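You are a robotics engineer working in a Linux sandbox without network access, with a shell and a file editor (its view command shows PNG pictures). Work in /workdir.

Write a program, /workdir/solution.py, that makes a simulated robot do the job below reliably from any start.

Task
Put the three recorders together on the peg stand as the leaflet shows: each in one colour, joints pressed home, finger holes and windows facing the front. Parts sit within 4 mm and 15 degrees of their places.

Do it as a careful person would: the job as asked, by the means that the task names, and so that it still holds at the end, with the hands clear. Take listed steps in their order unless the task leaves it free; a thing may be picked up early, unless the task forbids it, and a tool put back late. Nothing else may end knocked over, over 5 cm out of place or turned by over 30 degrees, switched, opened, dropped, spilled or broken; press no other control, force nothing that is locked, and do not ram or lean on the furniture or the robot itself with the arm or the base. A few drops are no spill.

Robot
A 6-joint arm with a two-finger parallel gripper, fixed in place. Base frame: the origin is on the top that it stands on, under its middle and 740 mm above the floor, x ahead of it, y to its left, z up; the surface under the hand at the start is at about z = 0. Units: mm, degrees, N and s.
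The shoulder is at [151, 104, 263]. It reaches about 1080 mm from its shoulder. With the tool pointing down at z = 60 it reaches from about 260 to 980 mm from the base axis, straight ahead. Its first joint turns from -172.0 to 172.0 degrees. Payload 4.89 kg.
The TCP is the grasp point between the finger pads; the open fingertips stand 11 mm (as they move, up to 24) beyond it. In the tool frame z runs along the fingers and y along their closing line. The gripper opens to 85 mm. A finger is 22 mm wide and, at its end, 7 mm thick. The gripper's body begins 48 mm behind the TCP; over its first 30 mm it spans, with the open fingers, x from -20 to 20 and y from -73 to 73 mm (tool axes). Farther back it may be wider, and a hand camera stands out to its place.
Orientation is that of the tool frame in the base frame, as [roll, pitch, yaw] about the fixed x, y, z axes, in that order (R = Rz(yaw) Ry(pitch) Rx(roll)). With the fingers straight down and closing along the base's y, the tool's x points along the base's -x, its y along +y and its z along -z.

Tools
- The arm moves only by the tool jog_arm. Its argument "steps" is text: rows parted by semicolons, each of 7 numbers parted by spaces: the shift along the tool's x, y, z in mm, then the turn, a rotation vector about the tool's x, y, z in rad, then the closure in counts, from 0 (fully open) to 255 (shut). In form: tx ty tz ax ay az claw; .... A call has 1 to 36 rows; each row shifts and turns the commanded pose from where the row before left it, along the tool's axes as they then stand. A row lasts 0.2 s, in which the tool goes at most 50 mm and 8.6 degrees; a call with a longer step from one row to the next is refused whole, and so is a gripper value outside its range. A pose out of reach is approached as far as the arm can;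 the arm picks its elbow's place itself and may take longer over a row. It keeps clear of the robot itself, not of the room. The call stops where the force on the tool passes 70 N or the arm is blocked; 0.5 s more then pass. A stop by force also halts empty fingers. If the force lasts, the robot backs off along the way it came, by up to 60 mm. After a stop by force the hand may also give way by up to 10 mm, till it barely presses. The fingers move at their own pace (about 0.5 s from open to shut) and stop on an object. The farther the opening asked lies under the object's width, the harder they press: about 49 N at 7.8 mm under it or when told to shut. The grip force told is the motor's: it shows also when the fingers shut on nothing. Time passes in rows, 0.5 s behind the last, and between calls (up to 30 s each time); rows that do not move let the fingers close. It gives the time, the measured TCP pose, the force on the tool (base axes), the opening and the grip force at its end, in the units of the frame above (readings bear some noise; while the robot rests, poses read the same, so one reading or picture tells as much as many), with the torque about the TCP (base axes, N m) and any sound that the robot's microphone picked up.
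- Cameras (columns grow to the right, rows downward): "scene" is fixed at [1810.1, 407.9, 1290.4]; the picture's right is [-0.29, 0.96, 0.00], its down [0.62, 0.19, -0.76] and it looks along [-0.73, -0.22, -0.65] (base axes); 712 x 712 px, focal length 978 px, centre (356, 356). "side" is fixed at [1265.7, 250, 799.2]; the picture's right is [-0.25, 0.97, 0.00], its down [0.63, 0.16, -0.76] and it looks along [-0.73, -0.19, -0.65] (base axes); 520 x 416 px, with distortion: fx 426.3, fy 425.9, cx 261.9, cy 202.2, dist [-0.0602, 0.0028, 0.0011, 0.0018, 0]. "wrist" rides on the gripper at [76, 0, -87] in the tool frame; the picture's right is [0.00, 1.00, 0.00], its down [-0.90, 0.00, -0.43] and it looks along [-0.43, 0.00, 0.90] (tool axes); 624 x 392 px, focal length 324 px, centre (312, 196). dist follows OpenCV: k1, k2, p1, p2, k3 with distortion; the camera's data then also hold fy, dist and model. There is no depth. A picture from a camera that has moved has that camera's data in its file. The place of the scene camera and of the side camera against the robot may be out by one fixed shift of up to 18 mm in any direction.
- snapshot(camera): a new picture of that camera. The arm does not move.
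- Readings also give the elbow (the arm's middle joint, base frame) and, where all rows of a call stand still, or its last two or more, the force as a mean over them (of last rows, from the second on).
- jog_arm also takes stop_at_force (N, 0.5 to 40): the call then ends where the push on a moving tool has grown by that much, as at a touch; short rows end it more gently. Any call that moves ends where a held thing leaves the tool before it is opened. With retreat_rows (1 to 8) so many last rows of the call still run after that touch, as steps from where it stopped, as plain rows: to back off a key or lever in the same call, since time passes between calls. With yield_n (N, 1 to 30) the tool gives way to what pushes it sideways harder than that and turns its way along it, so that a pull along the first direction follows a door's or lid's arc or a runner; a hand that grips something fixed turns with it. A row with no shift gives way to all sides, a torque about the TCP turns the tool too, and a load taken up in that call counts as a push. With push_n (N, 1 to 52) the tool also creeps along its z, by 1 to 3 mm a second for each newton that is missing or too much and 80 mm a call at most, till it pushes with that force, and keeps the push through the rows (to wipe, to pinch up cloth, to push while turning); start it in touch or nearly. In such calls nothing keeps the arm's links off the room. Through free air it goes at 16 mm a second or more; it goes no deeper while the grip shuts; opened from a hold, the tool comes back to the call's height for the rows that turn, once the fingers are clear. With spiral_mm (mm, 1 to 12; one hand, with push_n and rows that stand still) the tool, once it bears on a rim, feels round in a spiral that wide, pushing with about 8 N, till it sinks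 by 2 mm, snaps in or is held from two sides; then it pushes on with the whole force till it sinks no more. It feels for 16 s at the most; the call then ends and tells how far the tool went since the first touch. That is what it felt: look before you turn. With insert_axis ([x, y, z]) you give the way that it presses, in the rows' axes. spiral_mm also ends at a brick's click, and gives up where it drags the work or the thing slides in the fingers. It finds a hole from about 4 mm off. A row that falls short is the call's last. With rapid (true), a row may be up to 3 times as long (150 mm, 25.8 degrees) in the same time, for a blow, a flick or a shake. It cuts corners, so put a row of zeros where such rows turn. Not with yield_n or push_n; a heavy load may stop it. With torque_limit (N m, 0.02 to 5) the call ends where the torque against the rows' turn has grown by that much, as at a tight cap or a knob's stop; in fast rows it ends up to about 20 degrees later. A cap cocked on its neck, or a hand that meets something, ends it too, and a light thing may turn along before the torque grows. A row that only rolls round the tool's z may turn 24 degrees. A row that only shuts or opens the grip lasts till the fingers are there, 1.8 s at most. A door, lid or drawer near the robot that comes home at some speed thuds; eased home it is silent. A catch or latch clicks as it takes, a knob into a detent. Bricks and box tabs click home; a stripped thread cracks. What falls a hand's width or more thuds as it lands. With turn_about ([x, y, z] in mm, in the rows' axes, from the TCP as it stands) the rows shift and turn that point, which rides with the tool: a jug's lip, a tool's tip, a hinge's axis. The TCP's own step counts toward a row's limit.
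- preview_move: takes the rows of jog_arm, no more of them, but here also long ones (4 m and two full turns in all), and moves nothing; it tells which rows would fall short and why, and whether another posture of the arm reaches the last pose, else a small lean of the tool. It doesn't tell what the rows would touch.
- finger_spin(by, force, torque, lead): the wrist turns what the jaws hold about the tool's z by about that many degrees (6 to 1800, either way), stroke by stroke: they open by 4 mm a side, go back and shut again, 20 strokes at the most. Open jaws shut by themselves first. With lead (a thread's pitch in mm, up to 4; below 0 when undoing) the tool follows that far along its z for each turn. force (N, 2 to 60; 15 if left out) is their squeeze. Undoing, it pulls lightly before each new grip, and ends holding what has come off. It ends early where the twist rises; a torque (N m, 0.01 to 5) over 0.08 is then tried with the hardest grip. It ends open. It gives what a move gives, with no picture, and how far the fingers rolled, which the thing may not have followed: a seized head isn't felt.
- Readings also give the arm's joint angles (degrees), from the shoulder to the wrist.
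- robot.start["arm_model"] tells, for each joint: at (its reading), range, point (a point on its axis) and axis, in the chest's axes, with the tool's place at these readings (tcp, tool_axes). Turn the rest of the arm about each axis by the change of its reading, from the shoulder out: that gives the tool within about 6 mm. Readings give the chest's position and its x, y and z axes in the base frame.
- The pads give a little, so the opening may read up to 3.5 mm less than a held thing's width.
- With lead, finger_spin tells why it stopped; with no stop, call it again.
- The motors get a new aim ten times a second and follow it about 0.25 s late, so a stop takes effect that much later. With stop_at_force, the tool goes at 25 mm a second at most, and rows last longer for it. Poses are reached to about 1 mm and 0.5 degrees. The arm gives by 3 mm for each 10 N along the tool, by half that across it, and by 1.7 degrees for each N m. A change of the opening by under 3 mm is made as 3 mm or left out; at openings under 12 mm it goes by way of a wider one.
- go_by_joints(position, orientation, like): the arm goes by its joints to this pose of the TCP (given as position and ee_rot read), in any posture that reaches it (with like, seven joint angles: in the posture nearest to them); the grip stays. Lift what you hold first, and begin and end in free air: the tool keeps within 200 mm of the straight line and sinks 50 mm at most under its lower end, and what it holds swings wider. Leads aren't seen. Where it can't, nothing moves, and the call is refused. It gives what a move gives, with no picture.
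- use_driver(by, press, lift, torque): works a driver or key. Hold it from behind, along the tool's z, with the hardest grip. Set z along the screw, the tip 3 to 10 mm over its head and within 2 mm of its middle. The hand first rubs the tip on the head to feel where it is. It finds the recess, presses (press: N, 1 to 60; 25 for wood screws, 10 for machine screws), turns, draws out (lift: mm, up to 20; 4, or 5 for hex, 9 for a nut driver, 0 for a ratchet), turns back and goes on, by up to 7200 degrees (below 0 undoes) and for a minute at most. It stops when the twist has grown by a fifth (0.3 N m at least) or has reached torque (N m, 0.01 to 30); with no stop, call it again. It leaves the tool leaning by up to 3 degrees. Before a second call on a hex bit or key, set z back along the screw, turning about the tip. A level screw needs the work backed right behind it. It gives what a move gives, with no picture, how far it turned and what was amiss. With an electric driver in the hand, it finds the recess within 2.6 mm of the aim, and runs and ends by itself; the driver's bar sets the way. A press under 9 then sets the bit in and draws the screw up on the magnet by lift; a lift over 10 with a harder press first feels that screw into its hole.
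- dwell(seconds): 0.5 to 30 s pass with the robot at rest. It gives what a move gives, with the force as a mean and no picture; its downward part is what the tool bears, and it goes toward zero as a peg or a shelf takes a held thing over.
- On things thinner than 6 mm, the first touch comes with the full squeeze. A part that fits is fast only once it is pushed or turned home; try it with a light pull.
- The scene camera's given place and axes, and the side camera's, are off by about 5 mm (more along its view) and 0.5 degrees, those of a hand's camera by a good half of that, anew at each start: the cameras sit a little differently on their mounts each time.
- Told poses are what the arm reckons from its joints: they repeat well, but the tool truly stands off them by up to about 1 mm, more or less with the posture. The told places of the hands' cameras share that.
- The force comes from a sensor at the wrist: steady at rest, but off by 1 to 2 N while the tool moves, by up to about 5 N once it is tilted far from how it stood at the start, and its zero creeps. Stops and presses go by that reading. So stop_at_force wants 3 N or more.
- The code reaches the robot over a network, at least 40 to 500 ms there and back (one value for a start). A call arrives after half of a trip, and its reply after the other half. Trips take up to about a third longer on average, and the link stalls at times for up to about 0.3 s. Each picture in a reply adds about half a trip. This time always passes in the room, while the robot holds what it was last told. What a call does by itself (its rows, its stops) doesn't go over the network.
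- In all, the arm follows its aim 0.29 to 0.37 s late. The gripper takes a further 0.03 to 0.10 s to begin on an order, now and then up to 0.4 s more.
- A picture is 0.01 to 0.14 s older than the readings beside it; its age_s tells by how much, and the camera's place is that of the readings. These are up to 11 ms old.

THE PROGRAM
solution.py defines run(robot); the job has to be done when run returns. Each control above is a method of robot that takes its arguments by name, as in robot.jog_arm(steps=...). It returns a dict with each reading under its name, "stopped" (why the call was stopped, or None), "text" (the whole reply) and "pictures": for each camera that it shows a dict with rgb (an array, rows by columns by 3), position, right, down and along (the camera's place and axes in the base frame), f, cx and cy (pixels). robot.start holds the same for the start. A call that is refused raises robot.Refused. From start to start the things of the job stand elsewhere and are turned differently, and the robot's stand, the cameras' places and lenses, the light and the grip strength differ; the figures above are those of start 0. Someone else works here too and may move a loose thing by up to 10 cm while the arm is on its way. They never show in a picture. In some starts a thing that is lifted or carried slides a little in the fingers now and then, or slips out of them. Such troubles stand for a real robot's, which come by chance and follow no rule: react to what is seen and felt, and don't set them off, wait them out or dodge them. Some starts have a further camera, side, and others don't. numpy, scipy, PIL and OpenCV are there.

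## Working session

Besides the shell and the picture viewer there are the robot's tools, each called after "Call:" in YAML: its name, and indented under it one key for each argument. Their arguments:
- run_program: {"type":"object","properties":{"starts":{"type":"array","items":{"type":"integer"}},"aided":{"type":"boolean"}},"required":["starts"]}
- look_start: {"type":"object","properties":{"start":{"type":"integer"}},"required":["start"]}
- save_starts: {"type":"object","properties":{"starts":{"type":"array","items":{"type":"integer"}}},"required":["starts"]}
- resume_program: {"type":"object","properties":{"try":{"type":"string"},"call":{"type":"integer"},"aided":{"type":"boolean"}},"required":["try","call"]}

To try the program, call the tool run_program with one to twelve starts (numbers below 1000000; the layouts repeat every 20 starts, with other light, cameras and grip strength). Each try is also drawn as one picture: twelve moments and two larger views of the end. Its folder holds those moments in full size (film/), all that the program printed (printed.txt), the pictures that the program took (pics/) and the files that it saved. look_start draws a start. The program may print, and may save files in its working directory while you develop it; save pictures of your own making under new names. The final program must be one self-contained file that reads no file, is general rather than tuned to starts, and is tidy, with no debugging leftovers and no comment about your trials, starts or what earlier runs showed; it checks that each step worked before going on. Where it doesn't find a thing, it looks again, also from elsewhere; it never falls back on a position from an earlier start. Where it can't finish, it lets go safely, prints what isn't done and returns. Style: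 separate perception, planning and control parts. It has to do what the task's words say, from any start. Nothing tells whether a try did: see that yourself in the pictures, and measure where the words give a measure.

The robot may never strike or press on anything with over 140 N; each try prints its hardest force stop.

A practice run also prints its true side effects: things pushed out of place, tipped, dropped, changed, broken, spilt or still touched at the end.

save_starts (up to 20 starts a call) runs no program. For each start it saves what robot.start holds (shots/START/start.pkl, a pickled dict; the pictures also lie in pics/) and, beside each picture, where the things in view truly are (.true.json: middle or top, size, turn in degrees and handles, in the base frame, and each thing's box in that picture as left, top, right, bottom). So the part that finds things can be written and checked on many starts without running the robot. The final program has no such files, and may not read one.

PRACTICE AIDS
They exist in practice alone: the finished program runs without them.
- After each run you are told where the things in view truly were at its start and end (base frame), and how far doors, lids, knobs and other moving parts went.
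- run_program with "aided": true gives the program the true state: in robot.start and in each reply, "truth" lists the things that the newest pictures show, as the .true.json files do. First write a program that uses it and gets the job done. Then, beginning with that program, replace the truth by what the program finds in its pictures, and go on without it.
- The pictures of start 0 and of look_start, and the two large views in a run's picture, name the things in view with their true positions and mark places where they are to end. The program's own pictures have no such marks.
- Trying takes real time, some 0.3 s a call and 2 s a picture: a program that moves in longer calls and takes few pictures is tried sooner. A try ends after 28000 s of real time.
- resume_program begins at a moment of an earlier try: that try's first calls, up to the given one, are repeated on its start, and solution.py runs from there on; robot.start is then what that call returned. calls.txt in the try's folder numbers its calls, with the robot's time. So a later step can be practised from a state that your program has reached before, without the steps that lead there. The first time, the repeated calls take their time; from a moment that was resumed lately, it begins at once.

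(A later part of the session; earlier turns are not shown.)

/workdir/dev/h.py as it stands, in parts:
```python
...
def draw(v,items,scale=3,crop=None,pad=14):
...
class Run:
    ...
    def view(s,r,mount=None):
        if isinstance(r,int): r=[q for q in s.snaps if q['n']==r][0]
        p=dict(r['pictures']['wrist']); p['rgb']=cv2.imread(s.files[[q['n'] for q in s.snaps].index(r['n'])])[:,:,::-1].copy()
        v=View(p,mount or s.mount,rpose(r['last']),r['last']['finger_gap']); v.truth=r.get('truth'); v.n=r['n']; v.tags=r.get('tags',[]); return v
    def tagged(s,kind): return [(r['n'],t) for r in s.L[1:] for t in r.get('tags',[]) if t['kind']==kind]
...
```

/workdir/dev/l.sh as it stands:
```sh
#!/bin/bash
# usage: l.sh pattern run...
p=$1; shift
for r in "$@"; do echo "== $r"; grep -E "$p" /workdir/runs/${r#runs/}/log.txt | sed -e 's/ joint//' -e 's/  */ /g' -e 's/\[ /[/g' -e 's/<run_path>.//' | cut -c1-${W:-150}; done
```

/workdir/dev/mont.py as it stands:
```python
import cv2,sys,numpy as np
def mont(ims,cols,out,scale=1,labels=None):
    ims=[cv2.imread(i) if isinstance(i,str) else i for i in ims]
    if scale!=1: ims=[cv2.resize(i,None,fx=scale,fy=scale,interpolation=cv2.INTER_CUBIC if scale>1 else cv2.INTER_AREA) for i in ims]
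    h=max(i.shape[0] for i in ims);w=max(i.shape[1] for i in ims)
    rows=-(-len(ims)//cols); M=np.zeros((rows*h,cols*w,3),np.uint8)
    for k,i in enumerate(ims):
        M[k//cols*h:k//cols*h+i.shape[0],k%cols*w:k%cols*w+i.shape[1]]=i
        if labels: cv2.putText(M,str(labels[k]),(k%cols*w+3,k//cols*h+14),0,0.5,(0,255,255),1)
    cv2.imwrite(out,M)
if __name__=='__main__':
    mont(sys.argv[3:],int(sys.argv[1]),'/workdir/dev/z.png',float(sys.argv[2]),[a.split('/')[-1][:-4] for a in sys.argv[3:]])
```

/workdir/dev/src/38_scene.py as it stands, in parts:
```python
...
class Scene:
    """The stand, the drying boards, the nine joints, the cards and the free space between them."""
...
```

Call:
run_program:
  starts: [21,115,112,214,217,318,304,406,410,400,517,518]
  aided: true

```text
start 21: the program ran to its end; ended at 1009 s after 495 calls; force stops 0; side effects: none; picture: runs/026_start21/film.png
truly, at the start (base frame, mm): recorder peg stand middle [412.0, -408.0, 49.0], turned 47.0 degrees; recorder foot joint middle [477.0, -186.0, 43.0], turned 41.0 degrees; recorder foot joint middle [344.0, -737.0, 43.0], turned 148.0 degrees; recorder foot joint middle [347.0, -667.0, 43.0], turned 53.0 degrees; recorder middle joint middle [416.0, -809.0, 96.0], turned 118.0 degrees; recorder head joint middle [421.0, -669.0, 76.0], turned 138.0 degrees; recorder middle joint middle [510.0, -31.0, 96.0], turned 151.0 degrees; recorder head joint middle [549.0, -147.0, 26.0], turned -109.0 degrees; recorder middle joint middle [418.0, -739.0, 96.0], turned 33.0 degrees; recorder head joint middle [458.0, -119.0, 76.0], turned 66.0 degrees; leaflet middle [145.0, -367.0, 133.0], turned 89.0 degrees; patch chart middle [-136.0, -490.0, 170.0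], turned -90.0 degrees; patch bay middle [-295.0, -490.0, 50.0], turned -90.0 degrees
truly, at the end (base frame, mm): recorder peg stand middle [412.0, -408.0, 49.0], turned 47.0 degrees; recorder foot joint middle [341.0, -471.0, 54.0], turned 47.0 degrees; recorder foot joint middle [406.0, -403.0, 54.0], turned 48.0 degrees; recorder foot joint middle [471.0, -333.0, 54.0], turned 52.0 degrees; recorder middle joint middle [341.0, -471.0, 154.0], turned 50.0 degrees; recorder head joint middle [341.0, -471.0, 284.0], turned 47.0 degrees; recorder middle joint middle [406.0, -403.0, 154.0], turned 48.0 degrees; recorder head joint middle [406.0, -403.0, 284.0], turned 47.0 degrees; recorder middle joint middle [471.0, -333.0, 154.0], turned 46.0 degrees; recorder head joint middle [473.0, -334.0, 285.0], turned 48.0 degrees
blue middle joint: it did not meet its seat

start 115: the program ran to its end; ended at 793 s after 382 calls; force stops 0; side effects: none; picture: runs/026_start115/film.png
truly, at the start (base frame, mm): recorder peg stand middle [484.0, -403.0, 49.0], turned -174.0 degrees; recorder foot joint middle [530.0, -220.0, 43.0], turned 29.0 degrees; recorder foot joint middle [375.0, -660.0, 43.0], turned 5.0 degrees; recorder foot joint middle [376.0, -571.0, 43.0], turned 48.0 degrees; recorder middle joint middle [433.0, -719.0, 96.0], turned 113.0 degrees; recorder head joint middle [450.0, -580.0, 76.0], turned 133.0 degrees; recorder middle joint middle [595.0, -75.0, 96.0], turned 139.0 degrees; recorder head joint middle [604.0, -215.0, 76.0], turned 119.0 degrees; recorder middle joint middle [442.0, -649.0, 96.0], turned 28.0 degrees; recorder head joint middle [526.0, -150.0, 76.0], turned 54.0 degrees; patch chart middle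 [-86.0, -440.0, 170.0], turned -90.0 degrees; leaflet middle [144.0, -454.0, 133.0], turned 94.0 degrees; red patch plug middle [-175.0, -718.0, 7.0], turned 83.0 degrees; red patch plug middle [-215.0, -718.0, 7.0], turned 156.0 degrees; patch bay middle [-245.0, -440.0, 50.0], turned -90.0 degrees; blue patch plug middle [-255.0, -718.0, 7.0], turned 12.0 degrees
truly, at the end (base frame, mm): recorder peg stand middle [484.0, -403.0, 49.0], turned -174.0 degrees; recorder foot joint middle [579.0, -400.0, 54.0], turned -173.0 degrees; recorder foot joint middle [485.0, -411.0, 54.0], turned -177.0 degrees; recorder foot joint middle [391.0, -422.0, 54.0], turned -170.0 degrees; recorder middle joint middle [579.0, -400.0, 154.0], turned -177.0 degrees; recorder head joint middle [579.0, -400.0, 284.0], turned -176.0 degrees; recorder middle joint middle [485.0, -411.0, 154.0], turned -176.0 degrees; recorder head joint middle [485.0, -411.0, 284.0], turned -176.0 degrees; recorder middle joint middle [391.0, -422.0, 154.0], turned -177.0 degrees; recorder head joint middle [391.0, -422.0, 284.0], turned -177.0 degrees

start 112: the program ran to its end; ended at 1086 s after 469 calls; force stops 0; side effects: none; picture: runs/026_start112/film.png
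truly, at the start (base frame, mm): recorder peg stand middle [629.0, 94.0, 49.0], turned 3.0 degrees; recorder foot joint middle [727.0, 279.0, 43.0], turned -19.0 degrees; recorder foot joint middle [371.0, -135.0, 43.0], turned 127.0 degrees; recorder foot joint middle [399.0, -70.0, 43.0], turned 32.0 degrees; recorder middle joint middle [411.0, -228.0, 96.0], turned 97.0 degrees; recorder head joint middle [551.0, -155.0, 16.0], turned 139.0 degrees; recorder middle joint middle [878.0, 328.0, 96.0], turned 91.0 degrees; recorder head joint middle [780.0, 227.0, 76.0], turned 71.0 degrees; recorder middle joint middle [438.0, -164.0, 96.0], turned 12.0 degrees; recorder head joint middle [776.0, 329.0, 76.0], turned 6.0 degrees; leaflet middle [512.0, 365.0, 133.0], turned 40.0 degrees; patch chart middle [194.0, 386.0, 170.0], turned -135.0 degrees; patch bay middle [81.0, 498.0, 50.0], turned -135.0 degrees
truly, at the end (base frame, mm): recorder peg stand middle [629.0, 94.0, 49.0], turned 3.0 degrees; recorder foot joint middle [534.0, 98.0, 54.0], turned 3.0 degrees; recorder foot joint middle [629.0, 102.0, 54.0], turned 2.0 degrees; recorder foot joint middle [723.0, 107.0, 54.0], turned 1.0 degrees; recorder middle joint middle [534.0, 98.0, 154.0], turned 5.0 degrees; recorder head joint middle [534.0, 98.0, 284.0], turned 3.0 degrees; recorder middle joint middle [629.0, 102.0, 154.0], turned 4.0 degrees; recorder head joint middle [629.0, 102.0, 284.0], turned 4.0 degrees; recorder middle joint middle [723.0, 107.0, 154.0], turned 5.0 degrees; recorder head joint middle [723.0, 107.0, 284.0], turned 6.0 degrees

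start 214: the program ran to its end; ended at 2162 s after 1155 calls; force stops 0; side effects: none; picture: runs/026_start214/film.png
truly, at the start (base frame, mm): recorder peg stand middle [547.0, 107.0, 49.0], turned 170.0 degrees; recorder foot joint middle [672.0, 280.0, 43.0], turned -77.0 degrees; recorder foot joint middle [364.0, -97.0, 43.0], turned 80.0 degrees; recorder foot joint middle [430.0, -73.0, 43.0], turned -15.0 degrees; recorder middle joint middle [323.0, -190.0, 96.0], turned 50.0 degrees; recorder head joint middle [455.0, -142.0, 76.0], turned 70.0 degrees; recorder middle joint middle [811.0, 309.0, 96.0], turned 81.0 degrees; recorder head joint middle [699.0, 226.0, 76.0], turned 61.0 degrees; recorder middle joint middle [389.0, -166.0, 96.0], turned -35.0 degrees; recorder head joint middle [726.0, 320.0, 27.0], turned 154.0 degrees; leaflet middle [375.0, 371.0, 133.0], turned 52.0 degrees
truly, at the end (base frame, mm): recorder peg stand middle [547.0, 108.0, 49.0], turned 170.0 degrees; recorder foot joint middle [639.0, 83.0, 54.0], turned 170.0 degrees; recorder foot joint middle [545.0, 100.0, 54.0], turned 167.0 degrees; recorder foot joint middle [452.0, 117.0, 54.0], turned 170.0 degrees; recorder middle joint middle [639.0, 84.0, 154.0], turned 169.0 degrees; recorder head joint middle [639.0, 84.0, 284.0], turned 167.0 degrees; recorder middle joint middle [545.0, 100.0, 154.0], turned 169.0 degrees; recorder head joint middle [699.0, 226.0, 76.0], turned 61.0 degrees; recorder middle joint middle [452.0, 116.0, 154.0], turned 165.0 degrees; recorder head joint middle [452.0, 115.0, 284.0], turned 168.0 degrees; leaflet middle [375.0, 371.0, 133.0], turned 52.0 degrees
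red middle joint: it did not enter its seat
ivory middle joint: it does not show on the stand
ivory middle joint: it lies where the hand cannot take it
ivory middle joint: it lies where the hand cannot take it
ivory middle joint: it lies where the hand cannot take it
ivory middle joint: it lies where the hand cannot take it
ivory middle joint: it lies where the hand cannot take it
ivory middle joint: it lies where the hand cannot take it
blue middle joint: it did not enter its seat
ivory middle joint: it is no longer where it was
ivory middle joint: it is turned otherwise than it seemed
ivory head joint: it is no longer where it was
ivory head joint: it is no longer where it was
ivory head joint: it is no longer where it was
ivory head joint: it is no longer where it was
ivory head joint: it is no longer where it was
ivory head joint: it is no longer where it was
ivory head joint: it is no longer where it was
Not done: the ivory head joint is not on the stand.

start 217: the program ran to its end; ended at 2410 s after 1086 calls; force stops 0; side effects: none; picture: runs/026_start217/film.png
truly, at the start (base frame, mm): recorder peg stand middle [533.0, 170.0, 49.0], turned 32.0 degrees; recorder foot joint middle [791.0, 106.0, 43.0], turned -10.0 degrees; recorder foot joint middle [361.0, -141.0, 43.0], turned -143.0 degrees; recorder foot joint middle [389.0, -79.0, 43.0], turned 47.0 degrees; recorder middle joint middle [442.0, -228.0, 96.0], turned 112.0 degrees; recorder head joint middle [462.0, -90.0, 76.0], turned 132.0 degrees; recorder middle joint middle [932.0, 179.0, 96.0], turned 100.0 degrees; recorder head joint middle [852.0, 64.0, 76.0], turned 80.0 degrees; recorder middle joint middle [452.0, -159.0, 96.0], turned 27.0 degrees;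 recorder head joint middle [831.0, 163.0, 76.0], turned 15.0 degrees; drying board middle [415.0, -154.0, 21.0], turned 82.0 degrees
truly, at the end (base frame, mm): recorder peg stand middle [533.0, 170.0, 49.0], turned 32.0 degrees; recorder foot joint middle [448.0, 127.0, 54.0], turned 30.0 degrees; recorder foot joint middle [529.0, 177.0, 54.0], turned 28.0 degrees; recorder foot joint middle [610.0, 227.0, 54.0], turned 40.0 degrees; recorder middle joint middle [365.0, 183.0, 88.0], turned 40.0 degrees; recorder head joint middle [462.0, -90.0, 76.0], turned 132.0 degrees; recorder middle joint middle [529.0, 177.0, 154.0], turned 31.0 degrees; recorder head joint middle [529.0, 177.0, 284.0], turned 30.0 degrees; recorder middle joint middle [610.0, 227.0, 154.0], turned 30.0 degrees; recorder head joint middle [610.0, 227.0, 284.0], turned 31.0 degrees
red middle joint: it does not show on the stand
red middle joint: it is nowhere to be seen
ivory middle joint: it is no longer where it was
ivory middle joint: it did not enter its seat
ivory middle joint: it does not show on the stand
ivory middle joint: it is turned otherwise than it seemed
blue middle joint: it does not show on the stand
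blue middle joint: it is turned otherwise than it seemed
blue middle joint: it is turned otherwise than it seemed
blue middle joint: it is no longer where it was
red middle joint: it is nowhere to be seen
Not done: the red middle joint is not on the stand.
Not done: the red head joint is not on the stand.

start 318: the program ran to its end; ended at 1376 s after 617 calls; force stops 0; side effects: none; picture: runs/026_start318/film.png
truly, at the start (base frame, mm): recorder peg stand middle [440.0, 227.0, 49.0], turned 52.0 degrees; recorder foot joint middle [675.0, 362.0, 43.0], turned -32.0 degrees; recorder foot joint middle [472.0, -30.0, 43.0], turned 116.0 degrees; recorder foot joint middle [512.0, 28.0, 43.0], turned 21.0 degrees; recorder middle joint middle [495.0, -129.0, 96.0], turned 86.0 degrees; recorder head joint middle [573.0, -13.0, 76.0], turned 106.0 degrees; recorder middle joint middle [833.0, 376.0, 96.0], turned 78.0 degrees; recorder head joint middle [715.0, 300.0, 76.0], turned 58.0 degrees; recorder middle joint middle [534.0, -71.0, 96.0], turned 1.0 degrees; recorder head joint middle [734.0, 400.0, 76.0], turned -7.0 degrees; drying board middle [503.0, -51.0, 21.0], turned 56.0 degrees
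truly, at the end (base frame, mm): recorder peg stand middle [440.0, 227.0, 49.0], turned 52.0 degrees; recorder foot joint middle [375.0, 157.0, 54.0], turned 62.0 degrees; recorder foot joint middle [434.0, 232.0, 54.0], turned 63.0 degrees; recorder foot joint middle [491.0, 307.0, 54.0], turned 45.0 degrees; recorder middle joint middle [375.0, 157.0, 154.0], turned 50.0 degrees; recorder head joint middle [375.0, 157.0, 284.0], turned 52.0 degrees; recorder middle joint middle [434.0, 232.0, 154.0], turned 64.0 degrees; recorder head joint middle [434.0, 232.0, 284.0], turned 47.0 degrees; recorder middle joint middle [491.0, 307.0, 154.0], turned 44.0 degrees; recorder head joint middle [491.0, 307.0, 284.0], turned 63.0 degrees
ivory foot joint: no route leads there
ivory foot joint: no route leads there
ivory foot joint: no route leads there
ivory foot joint: no route leads there
ivory foot joint: no route leads there
ivory foot joint: no route leads there
ivory foot joint: no route leads there
ivory foot joint: the arm was stopped (stopped in row 4: the held thing left the tool; the commanded pose is now the measured one)

start 304: the program ran to its end; ended at 637 s after 181 calls; force stops 0; side effects: none; picture: runs/026_start304/film.png
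truly, at the start (base frame, mm): recorder peg stand middle [537.0, -413.0, 49.0], turned 8.0 degrees; recorder foot joint middle [393.0, -283.0, 43.0], turned 32.0 degrees; recorder foot joint middle [392.0, -696.0, 43.0], turned 149.0 degrees; recorder foot joint middle [393.0, -626.0, 43.0], turned 54.0 degrees; recorder middle joint middle [464.0, -768.0, 96.0], turned 119.0 degrees; recorder head joint middle [467.0, -628.0, 76.0], turned 139.0 degrees; recorder middle joint middle [449.0, -135.0, 96.0], turned 142.0 degrees; recorder head joint middle [465.0, -257.0, 26.0], turned 15.0 degrees; recorder middle joint middle [466.0, -698.0, 96.0], turned 34.0 degrees; recorder head joint middle [385.0, -213.0, 76.0], turned 57.0 degrees; patch chart middle [-36.0, -490.0, 170.0], turned -90.0 degrees; leaflet middle [200.0, -498.0, 133.0], turned 90.0 degrees; patch bay middle [-195.0, -490.0, 50.0], turned -90.0 degrees; red patch plug middle [-125.0, -768.0, 7.0], turned 83.0 degrees; red patch plug middle [-165.0, -768.0, 7.0], turned 156.0 degrees
truly, at the end (base frame, mm): recorder peg stand middle [537.0, -413.0, 49.0], turned 8.0 degrees; recorder foot joint middle [569.0, -141.0, 31.0], turned 91.0 degrees; recorder foot joint middle [536.0, -405.0, 54.0], turned 6.0 degrees; recorder foot joint middle [393.0, -626.0, 43.0], turned 54.0 degrees; recorder middle joint middle [464.0, -768.0, 96.0], turned 119.0 degrees; recorder head joint middle [467.0, -628.0, 76.0], turned 139.0 degrees; recorder middle joint middle [449.0, -135.0, 96.0], turned 142.0 degrees; recorder head joint middle [465.0, -254.0, 26.0], turned 98.0 degrees; recorder middle joint middle [466.0, -698.0, 96.0], turned 34.0 degrees; recorder head joint middle [385.0, -213.0, 76.0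], turned 57.0 degrees; drying board middle [421.0, -209.0, 21.0], turned 97.0 degrees; drying board middle [429.0, -697.0, 21.0], turned 89.0 degrees; leaflet middle [200.0, -498.0, 133.0], turned 90.0 degrees
red foot joint: no route leads there
red foot joint: no route leads there
red foot joint: no route leads there
red foot joint: no route leads there
red foot joint: no route leads there
red foot joint: no route leads there
red foot joint: no route leads there
ivory foot joint: it does not show on the stand
ivory foot joint: 'int' object is not subscriptable
ivory foot joint: 'int' object is not subscriptable
ivory foot joint: 'int' object is not subscriptable
ivory foot joint: 'int' object is not subscriptable
ivory foot joint: 'int' object is not subscriptable
ivory foot joint: 'int' object is not subscriptable
blue foot joint: no route leads there
blue foot joint: no route leads there
blue foot joint: no route leads there
blue foot joint: no route leads there
blue foot joint: no route leads there
blue foot joint: no route leads there
blue foot joint: no route leads there
red foot joint: no route leads there
red foot joint: no route leads there
red foot joint: no route leads there
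red foot joint: no route leads there
red foot joint: no route leads there
red foot joint: no route leads there
red foot joint: no route leads there
blue foot joint: no route leads there
blue foot joint: no route leads there
blue foot joint: no route leads there
blue foot joint: no route leads there
blue foot joint: no route leads there
blue foot joint: no route leads there
blue foot joint: no route leads there
ivory foot joint: 'int' object is not subscriptable
ivory foot joint: 'int' object is not subscriptable
ivory foot joint: 'int' object is not subscriptable
ivory foot joint: 'int' object is not subscriptable
ivory foot joint: 'int' object is not subscriptable
ivory foot joint: 'int' object is not subscriptable
ivory foot joint: 'int' object is not subscriptable
Not done: the red foot joint is not on the stand.
Not done: the ivory foot joint is not on the stand.
Not done: the blue foot joint is not on the stand.
Not done: the red middle joint is not on the stand.
Not done: the ivory middle joint is not on the stand.
Not done: the blue middle joint is not on the stand.
Not done: the red head joint is not on the stand.
Not done: the ivory head joint is not on the stand.
Not done: the blue head joint is not on the stand.

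start 406: the program ran to its end; ended at 1239 s after 561 calls; force stops 0; side effects: none; picture: runs/026_start406/film.png
truly, at the start (base frame, mm): recorder peg stand middle [538.0, 161.0, 49.0], turned 26.0 degrees; recorder foot joint middle [718.0, 302.0, 43.0], turned -179.0 degrees; recorder foot joint middle [481.0, -113.0, 43.0], turned 108.0 degrees; recorder foot joint middle [528.0, -61.0, 43.0], turned 13.0 degrees; recorder middle joint middle [488.0, -215.0, 96.0], turned 78.0 degrees; recorder head joint middle [582.0, -111.0, 76.0], turned 98.0 degrees; recorder middle joint middle [867.0, 357.0, 96.0], turned 101.0 degrees; recorder head joint middle [788.0, 242.0, 76.0], turned 81.0 degrees; recorder middle joint middle [535.0, -163.0, 96.0], turned -7.0 degrees; recorder head joint middle [766.0, 341.0, 76.0], turned 16.0 degrees; leaflet middle [313.0, 270.0, 133.0], turned 46.0 degrees
truly, at the end (base frame, mm): recorder peg stand middle [538.0, 161.0, 49.0], turned 26.0 degrees; recorder foot joint middle [450.0, 127.0, 54.0], turned 27.0 degrees; recorder foot joint middle [535.0, 169.0, 54.0], turned 30.0 degrees; recorder foot joint middle [620.0, 211.0, 54.0], turned 24.0 degrees; recorder middle joint middle [450.0, 127.0, 154.0], turned 27.0 degrees; recorder head joint middle [450.0, 127.0, 284.0], turned 27.0 degrees; recorder middle joint middle [535.0, 169.0, 154.0], turned 27.0 degrees; recorder head joint middle [534.0, 169.0, 284.0], turned 27.0 degrees; recorder middle joint middle [620.0, 211.0, 154.0], turned 34.0 degrees; recorder head joint middle [620.0, 211.0, 284.0], turned 27.0 degrees
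red foot joint: INJECTED drop
ivory middle joint: INJECTED drop

start 410: the program ran to its end; ended at 2642 s after 1177 calls; force stops 0; side effects: none; picture: runs/026_start410/film.png
truly, at the start (base frame, mm): recorder peg stand middle [423.0, -397.0, 49.0], turned 113.0 degrees; recorder foot joint middle [431.0, -161.0, 43.0], turned 28.0 degrees; recorder foot joint middle [431.0, -742.0, 43.0], turned 151.0 degrees; recorder foot joint middle [431.0, -672.0, 43.0], turned 56.0 degrees; recorder middle joint middle [506.0, -811.0, 96.0], turned 121.0 degrees; recorder head joint middle [505.0, -671.0, 76.0], turned 141.0 degrees; recorder middle joint middle [497.0, -17.0, 96.0], turned 138.0 degrees; recorder head joint middle [589.0, -156.0, 16.0], turned 178.0 degrees; recorder middle joint middle [505.0, -741.0, 96.0], turned 36.0 degrees; recorder head joint middle [296.0, -118.0, 16.0], turned -168.0 degrees; drying board middle [464.0, -89.0, 21.0], turned 93.0 degrees; pin cap middle [445.0, 40.0, 7.0], turned 90.0 degrees; pin cap middle [410.0, 40.0, 7.0], turned 90.0 degrees; pin cap middle [480.0, 40.0, 7.0], turned 90.0 degrees; pin cap middle [515.0, 40.0, 7.0], turned 90.0 degrees; tone bar middle [470.0, 108.0, 18.0], turned 90.0 degrees
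truly, at the end (base frame, mm): recorder peg stand middle [423.0, -397.0, 49.0], turned 113.0 degrees; recorder foot joint middle [454.0, -487.0, 54.0], turned 111.0 degrees; recorder foot joint middle [416.0, -400.0, 54.0], turned 113.0 degrees; recorder foot joint middle [378.0, -313.0, 54.0], turned 111.0 degrees; recorder middle joint middle [454.0, -487.0, 154.0], turned 111.0 degrees; recorder head joint middle [454.0, -487.0, 284.0], turned 113.0 degrees; recorder middle joint middle [416.0, -400.0, 154.0], turned 115.0 degrees; recorder head joint middle [416.0, -400.0, 284.0], turned 114.0 degrees; recorder middle joint middle [378.0, -313.0, 154.0], turned 112.0 degrees; recorder head joint middle [378.0, -313.0, 284.0], turned 113.0 degrees
red foot joint: INJECTED drop
ivory middle joint: it is no longer where it was
ivory middle joint: INJECTED drop
ivory middle joint: it is turned otherwise than it seemed
ivory middle joint: it is turned otherwise than it seemed
ivory middle joint: it is turned otherwise than it seemed
ivory middle joint: it is turned otherwise than it seemed
ivory middle joint: it is turned otherwise than it seemed
ivory middle joint: it is turned otherwise than it seemed
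ivory middle joint: the hand met something on its way down
ivory middle joint: the hand met something on its way down
ivory middle joint: it is turned otherwise than it seemed
ivory middle joint: it is turned otherwise than it seemed
ivory middle joint: it is turned otherwise than it seemed
ivory middle joint: it is turned otherwise than it seemed
blue head joint: it is no longer where it was
blue head joint: it has to stand elsewhere first
blue head joint: it has to stand elsewhere first
blue head joint: it has to stand elsewhere first
blue head joint: it has to stand elsewhere first
blue head joint: it has to stand elsewhere first
blue head joint: it has to stand elsewhere first
ivory middle joint: it is turned otherwise than it seemed
ivory head joint: INJECTED drop

start 400: the program ran to its end; ended at 1345 s after 631 calls; force stops 0; side effects: none; picture: runs/026_start400/film.png
truly, at the start (base frame, mm): recorder peg stand middle [459.0, 165.0, 49.0], turned 33.0 degrees; recorder foot joint middle [607.0, 361.0, 43.0], turned -16.0 degrees; recorder foot joint middle [406.0, -116.0, 43.0], turned 91.0 degrees; recorder foot joint middle [465.0, -80.0, 43.0], turned -4.0 degrees; recorder middle joint middle [384.0, -216.0, 96.0], turned 61.0 degrees; recorder head joint middle [504.0, -143.0, 76.0], turned 81.0 degrees; recorder middle joint middle [754.0, 419.0, 96.0], turned 94.0 degrees; recorder head joint middle [663.0, 313.0, 76.0], turned 74.0 degrees; recorder middle joint middle [444.0, -179.0, 96.0], turned -24.0 degrees; recorder head joint middle [652.0, 414.0, 76.0], turned 9.0 degrees; drying board middle [425.0, -148.0, 21.0], turned 31.0 degrees
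truly, at the end (base frame, mm): recorder peg stand middle [459.0, 165.0, 49.0], turned 33.0 degrees; recorder foot joint middle [375.0, 119.0, 54.0], turned 33.0 degrees; recorder foot joint middle [454.0, 172.0, 54.0], turned 33.0 degrees; recorder foot joint middle [534.0, 223.0, 54.0], turned 36.0 degrees; recorder middle joint middle [375.0, 119.0, 154.0], turned 35.0 degrees; recorder head joint middle [375.0, 118.0, 284.0], turned 35.0 degrees; recorder middle joint middle [454.0, 172.0, 154.0], turned 36.0 degrees; recorder head joint middle [454.0, 171.0, 284.0], turned 34.0 degrees; recorder middle joint middle [534.0, 223.0, 154.0], turned 37.0 degrees; recorder head joint middle [534.0, 223.0, 284.0], turned 34.0 degrees
red foot joint: INJECTED drop
red middle joint: it is no longer where it was
ivory middle joint: INJECTED drop
ivory middle joint: it is turned otherwise than it seemed
ivory middle joint: the hand met something on its way down
ivory middle joint: it is turned otherwise than it seemed
ivory middle joint: it is turned otherwise than it seemed
red head joint: INJECTED drop

start 517: the program ran to its end; ended at 1035 s after 519 calls; force stops 0; side effects: none; picture: runs/026_start517/film.png
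truly, at the start (base frame, mm): recorder peg stand middle [533.0, 170.0, 49.0], turned 32.0 degrees; recorder foot joint middle [791.0, 106.0, 43.0], turned -10.0 degrees; recorder foot joint middle [361.0, -141.0, 43.0], turned -143.0 degrees; recorder foot joint middle [389.0, -79.0, 43.0], turned 47.0 degrees; recorder middle joint middle [442.0, -228.0, 96.0], turned 112.0 degrees; recorder head joint middle [462.0, -90.0, 76.0], turned 132.0 degrees; recorder middle joint middle [932.0, 179.0, 96.0], turned 100.0 degrees; recorder head joint middle [852.0, 64.0, 76.0], turned 80.0 degrees; recorder middle joint middle [452.0, -159.0, 96.0], turned 27.0 degrees; recorder head joint middle [831.0, 163.0, 76.0], turned 15.0 degrees; drying board middle [415.0, -154.0, 21.0], turned 82.0 degrees; leaflet middle [399.0, 339.0, 133.0], turned 48.0 degrees
truly, at the end (base frame, mm): recorder peg stand middle [533.0, 170.0, 49.0], turned 32.0 degrees; recorder foot joint middle [448.0, 127.0, 54.0], turned 31.0 degrees; recorder foot joint middle [529.0, 177.0, 54.0], turned 32.0 degrees; recorder foot joint middle [610.0, 227.0, 54.0], turned 34.0 degrees; recorder middle joint middle [448.0, 127.0, 154.0], turned 32.0 degrees; recorder head joint middle [448.0, 127.0, 284.0], turned 33.0 degrees; recorder middle joint middle [529.0, 177.0, 154.0], turned 30.0 degrees; recorder head joint middle [529.0, 177.0, 284.0], turned 33.0 degrees; recorder middle joint middle [610.0, 227.0, 154.0], turned 43.0 degrees; recorder head joint middle [610.0, 227.0, 284.0], turned 32.0 degrees
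ivory foot joint: INJECTED drop
red middle joint: INJECTED drop
ivory head joint: INJECTED drop

start 518: the program ran to its end; ended at 2244 s after 868 calls; force stops 0; side effects: wr cream head on the floor; picture: runs/026_start518/film.png
truly, at the start (base frame, mm): recorder peg stand middle [440.0, 227.0, 49.0], turned 52.0 degrees; recorder foot joint middle [675.0, 362.0, 43.0], turned -32.0 degrees; recorder foot joint middle [472.0, -30.0, 43.0], turned 116.0 degrees; recorder foot joint middle [512.0, 28.0, 43.0], turned 21.0 degrees; recorder middle joint middle [495.0, -129.0, 96.0], turned 86.0 degrees; recorder head joint middle [573.0, -13.0, 76.0], turned 106.0 degrees; recorder middle joint middle [833.0, 376.0, 96.0], turned 78.0 degrees; recorder head joint middle [715.0, 300.0, 76.0], turned 58.0 degrees; recorder middle joint middle [534.0, -71.0, 96.0], turned 1.0 degrees; recorder head joint middle [734.0, 400.0, 76.0], turned -7.0 degrees; drying board middle [503.0, -51.0, 21.0], turned 56.0 degrees
truly, at the end (base frame, mm): recorder peg stand middle [440.0, 227.0, 49.0], turned 52.0 degrees; recorder foot joint middle [376.0, 157.0, 54.0], turned 57.0 degrees; recorder foot joint middle [434.0, 232.0, 54.0], turned 52.0 degrees; recorder foot joint middle [492.0, 307.0, 54.0], turned 56.0 degrees; recorder middle joint middle [376.0, 157.0, 154.0], turned 55.0 degrees; recorder head joint middle [376.0, 157.0, 284.0], turned 51.0 degrees; recorder middle joint middle [434.0, 232.0, 154.0], turned 51.0 degrees; recorder head joint middle [555.0, -266.0, -724.0], turned 102.0 degrees; recorder middle joint middle [492.0, 307.0, 154.0], turned 50.0 degrees; recorder head joint middle [492.0, 307.0, 284.0], turned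 51.0 degrees
red foot joint: INJECTED drop
red middle joint: INJECTED drop
red middle joint: it is turned otherwise than it seemed
red middle joint: it is turned otherwise than it seemed
red middle joint: it is turned otherwise than it seemed
red middle joint: it is turned otherwise than it seemed
red middle joint: it is turned otherwise than it seemed
red middle joint: it is turned otherwise than it seemed
ivory head joint: INJECTED drop
ivory head joint: it is nowhere to be seen
red middle joint: it is turned otherwise than it seemed
ivory head joint: it is nowhere to be seen
Not done: the ivory head joint is not on the stand.
```

```bash
cd /workdir/dev; W=190 ./l.sh 'blue (middle|head)|RECOVER|EVENT' 026_start21 | tail -32; grep -A12 "held blue middle" ../runs/026_start21/log.txt | cut -c1-130 | grep -v -E "held|mounted"; grep -A7 "held blue head" ../runs/026_start21/log.txt | cut -c1-130
```

```text
== 026_start21
 blue middle [418.2 -738.7 11.9] yaw-3 tilt0.2 front=False ERR[0.2 0.6 -0.1] y54 T0 
 blue head [457. -118. 11.9] yaw-26 tilt0.4 front=False ERR[-0.6 1.1 -0.1] y-2 T0 
[228 t494] sight blue middle [418.8 -739.6 12. ] yaw-58 tilt0.0 s0.91 True ERR[0.8 -0.6 0. ] y-1 T0
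[228 t494] grasp blue middle tcp[0. 0. 122.] az6 lean-0 0.1s
[230 t498] sight blue middle [418.7 -739.1 12.1] yaw-58 tilt0.0 s0.95 True ERR[0.7 -0.1 0.1] y-1 T0
[232 t499] sight blue middle [418.6 -739. 12.1] yaw-58 tilt0.0 s0.97 True ERR[0.6 -0. 0.1] y-1 T0
[244 t523] held blue middle None s[5.3 5.4 10. ] dots2 [-5. 0. 8.1] [-0. -2.2 0. ] ERR[0.2 0. -0.4] y-1 T0 -> ERR[-1.2 1. -8.7] y-1 T0
[256 t543] RECOVER Setback: it did not meet its seat
[259 t548] held blue middle None s[8.5 9. 9.4] dots2 [-0. 0. -0.] [-0. -0. -0.] ERR[-0.7 1.5 -8. ] y0 T2 -> ERR[-0.7 1.5 -8. ] y0 T2
[286 t590] mounted blue middle [-0. 0. 0.] turn -6.5 s0.66 ERR[1.8 -0.5 0. ] y-0 T2
[333 t691] sight blue head [456.7 -118.4 12.1] yaw-17 tilt0.3 s0.82 False ERR[-1.1 0.4 0.1] y7 T0
[335 t699] sight blue head [457.8 -118.2 12. ] yaw-27 tilt0.0 s0.85 True ERR[-0.2 0.8 -0. ] y-3 T0
[335 t699] grasp blue head tcp[0. 0. 82.] az6 lean-0 0.1s
[337 t704] sight blue head [459. -119.2 11.9] yaw-27 tilt0.0 s0.79 True ERR[1. -0.2 -0.1] y-3 T0
[339 t705] sight blue head [458.4 -118.9 11.9] yaw-26 tilt0.0 s0.80 True ERR[0.4 0.1 -0.1] y-2 T0
[352 t728] held blue head None s[8.5 8.6 8.6] dots3 [-0. 0. -0.] [0. -0. -1.4] ERR[0.5 -0.3 -0.2] y-3 T0 -> ERR[0.5 -0.3 -0.2] y-1 T0
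[381 t772] mounted blue middle [-0. 0. 0.] turn None s0.89 ERR[-0.2 0.5 0. ] y1 T0
[383 t774] mounted blue middle [-0. 0. 0.] turn -7.5 s0.81 ERR[-0.2 0.5 0. ] y1 T0
[385 t779] mounted blue head [1. -0.4 0. ] turn None s0.74 ERR[-2.2 1.5 -1. ] y-1 T3
[387 t781] mounted blue head [2.6 -1.5 0. ] turn None s0.79 ERR[-2.2 1.5 -1. ] y-1 T3
[390 t794] mounted blue head [2.5 -0.9 0. ] turn None s0.60 ERR[-2.2 1.5 -1. ] y-1 T3
[485 t984] mounted blue middle [-0. 0. 0.] turn None s0.74 ERR[-0.1 0.5 0. ] y1 T0
[487 t987] mounted blue middle [0. 0. 0.] turn -8.5 s0.85 ERR[-0.1 0.5 0. ] y1 T0
[489 t992] mounted blue head [0.8 -0.4 0. ] turn None s0.78 ERR[-2.1 1.5 -1. ] y-1 T2
[491 t994] mounted blue head [1.8 -1. 0. ] turn None s0.77 ERR[-2.1 1.5 -1. ] y-1 T2
[494 t1006] mounted blue head [2.1 -0.5 0. ] turn 4.9 s0.58 ERR[-2.1 1.5 -1. ] y-1 T2
[246 t530]    feel [ -0.  -0. -52.] 4.0 2.0 True F [-0.8  0.   1.6] gap23.2 short19.7  
[247 t531]    bear_down 2.5 None F [-1.   0.5  5.7] gap23.2 short19.7  
[248 t532]    bear_down 2.5 None F [-1.6  1.  12.7] gap23.2 short19.7  
[249 t533]    bear_down 2.5 None F [-1.5  1.2 17.3] gap23.2 short19.7  
[250 t534]    bear_down 2.5 None F [-1.5  2.  24.2] gap23.2 short19.7  
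[250 t534] MISS [0.1 0.4 0. ] [-0.4  0.4 -0. ] next [-1.5  1.   0. ]
[256 t543]    feel [ -0.   -0.  -24.7] 4.0 2.0 False F [-1.1  0.8  3.5] gap22.8 short2.4  
[256 t543] RECOVER <run_path>.Setback: it did not meet its seat
[264 t558]    feel [ -0.  -0. -52.] 4.0 2.0 True F [-0.1 -1.   1.5] gap22.8 short19.8  
[265 t560]    bear_down 2.5 None F [-0.6  0.3  5.9] gap22.8 short19.8  
[266 t561]    bear_down 2.5 None F [-1.6  0.9 13. ] gap22.8 short19.8  
[267 t562]    bear_down 2.5 None F [-0.7  1.1 18.1] gap22.8 short19.8  
[268 t563]    bear_down 2.5 None F [-2.6  2.2 24.4] gap22.8 short19.4  
[268 t563] MISS [-0.7 -0.3  0. ] [-0.8  0.4 -0. ] next [-2.  1.  0.]
[274 t572]    feel [ -0.   -0.  -24.4] 4.0 2.0 True F [-0.9 -0.4  1.2] gap22.8 short1.8  
[275 t573]    feel [-0.  -0.  -1.8] 25.0 5.0 False F [-1.   0.2  3.3] gap22.8 short1.8  
[276 t574]    bear_down 3.0 None F [-1.7  0.   3.1] gap22.8 short-1.6  
[277 t575]    bear_down 3.0 None F [-1.6  0.6  7.7] gap22.8 short-3.2  
[278 t576]    bear_down 3.0 None F [-2.6  0.2 12.3] gap22.8 short-4.3  
[279 t577]    bear_down 3.0 None F [-1.3  0.1 10.4] gap22.8 short-8.2 snap 
[352 t728] held blue head joint None s[8.5 8.6 8.6] dots3 [-0.  0. -0.] [ 0.  -0.  -1.4] ERR[ 0.5 -0.3 -0.2] y-3 T0 -> ERR[ 0.5 -0
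[357 t736]    feel [ -0.  -0. -39.] 4.0 2.0 True F [-0.6 -0.5  0.9] gap30.4 short18.2  
[358 t738]    bear_down 2.5 None F [-0.4 -0.6  5.8] gap30.4 short18.1  
[359 t738]    bear_down 2.5 None F [-0.3 -0.2 12.4] gap30.4 short17.9  
[360 t740]    bear_down 2.5 None F [-0.5 -0.2 16.5] gap30.4 short17.7  
[361 t741]    bear_down 2.5 None F [-0.4 -0.8 20.7] gap30.8 short17.3  
[362 t742]    bear_down 2.5 None F [ 0.3 -1.1 22.9] gap31.2 short16.6  
[362 t742] MISS [ 1.  -2.1  0. ] [-1.1 -1.   0. ] next [-1. -2.  0.]
```

```bash
cd /workdir/dev; grep -A22 "held blue head" ../runs/026_start21/log.txt | tail -15| cut -c1-130; cat > a.py <<'E'
from h import *
R=Run('026_start21')
for r in R.L[1:]:
    if r['n'] in (244,259,286,352,381,385,494):
        print(r['n'],r['last']['position'],[(t['name'][9:13],t['centre'],t['yaw'],t['tilt']) for t in r['truth'] if 'joint' in t['name'] and abs(t['centre'][0]-471)<15 and abs(t['centre'][1]+333)<15])
ims=[]
for n,t in R.tagged('held'):
    if n in (244,259,352):
        v=R.view(n); S=Scene(); p=S.parts[t['part']]
        ims.append(draw(v,[(p.shape.rings,v.tool@t['guess'])],crop=420)); ims.append(draw(v,[(p.shape.rings,v.tool@t['offset'])],crop=420))
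cv2.imwrite('o.png',np.vstack([np.hstack(ims[0::2]),np.hstack(ims[1::2])]))
E
python a.py
```

```text
[368 t749]    feel [ -0.   -0.  -18.6] 4.0 2.0 True F [-1.  -0.4  2.3] gap30.4 short11.8  
[369 t750]    feel [ -0.   -0.  -11.8] 25.0 5.0 False F [-0.9  0.1 11.8] gap30.4 short5.2  
[370 t752]    bear_down 3.0 None F [-0.7  0.2 16.4] gap30.4 short4.5  
[371 t753]    bear_down 3.0 None F [-0.3 -0.3 21.6] gap30.8 short3.8  
[372 t754]    bear_down 3.0 None F [-0.1 -0.5 20.2] gap30.8 short0.3 snap 
[373 t755]    bear_down -6.121739130434782 None F [ 0.1 -0.8  7. ] gap30.4 short0.4  
[374 t756]    bear_down -1.5304347826086957 None F [ 0.3 -0.8  4.9] gap30.4 short0.4  
[379 t770] mounted blue foot joint [0. 0. 0.] turn 1.9 s0.83 ERR[-0.2  0.5  0. ] y-5 T0
[381 t772] mounted blue middle joint [-0.  0.  0.] turn None s0.89 ERR[-0.2  0.5  0. ] y1 T0
[383 t774] mounted blue middle joint [-0.  0.  0.] turn -7.5 s0.81 ERR[-0.2  0.5  0. ] y1 T0
[385 t779] mounted blue head joint [ 1.  -0.4  0. ] turn None s0.74 ERR[-2.2  1.5 -1. ] y-1 T3
[387 t781] mounted blue head joint [ 2.6 -1.5  0. ] turn None s0.79 ERR[-2.2  1.5 -1. ] y-1 T3
[390 t794] mounted blue head joint [ 2.5 -0.9  0. ] turn None s0.60 ERR[-2.2  1.5 -1. ] y-1 T3
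[401 t817] boards ['[ 493.3 -109.9   -0.8] yaw106 tilt0.4', '[ 381.  -739.    -0.2] yaw88 tilt0.0'] 0.1s
[401 t817] joints 0.7s 
244 [470.9, -331.7, 389.0] [('foot', [471.0, -333.0, 54.0], 52.0, 0), ('midd', [471.0, -332.0, 352.0], 47.0, 0)]
259 [470.5, -333.7, 400.7] [('foot', [471.0, -333.0, 54.0], 52.0, 0), ('midd', [471.0, -335.0, 363.0], 47.0, 2)]
286 [569.4, -385.2, 247.6] [('foot', [471.0, -333.0, 54.0], 52.0, 0), ('midd', [469.0, -332.0, 154.0], 47.0, 2)]
352 [469.3, -332.1, 361.5] [('foot', [471.0, -333.0, 54.0], 52.0, 0), ('midd', [469.0, -332.0, 154.0], 47.0, 2), ('head', [469.0, -332.0, 344.0], 49.0, 0)]
381 [609.1, -406.6, 286.2] [('foot', [471.0, -333.0, 54.0], 52.0, 0), ('midd', [471.0, -333.0, 154.0], 46.0, 0), ('head', [473.0, -334.0, 285.0], 48.0, 3)]
385 [535.2, -366.6, 394.7] [('foot', [471.0, -333.0, 54.0], 52.0, 0), ('midd', [471.0, -333.0, 154.0], 46.0, 0), ('head', [473.0, -334.0, 285.0], 48.0, 3)]
494 [492.5, -401.7, 393.9] [('foot', [471.0, -333.0, 54.0], 52.0, 0), ('midd', [471.0, -333.0, 154.0], 46.0, 0), ('head', [473.0, -334.0, 285.0], 48.0, 2)]
```

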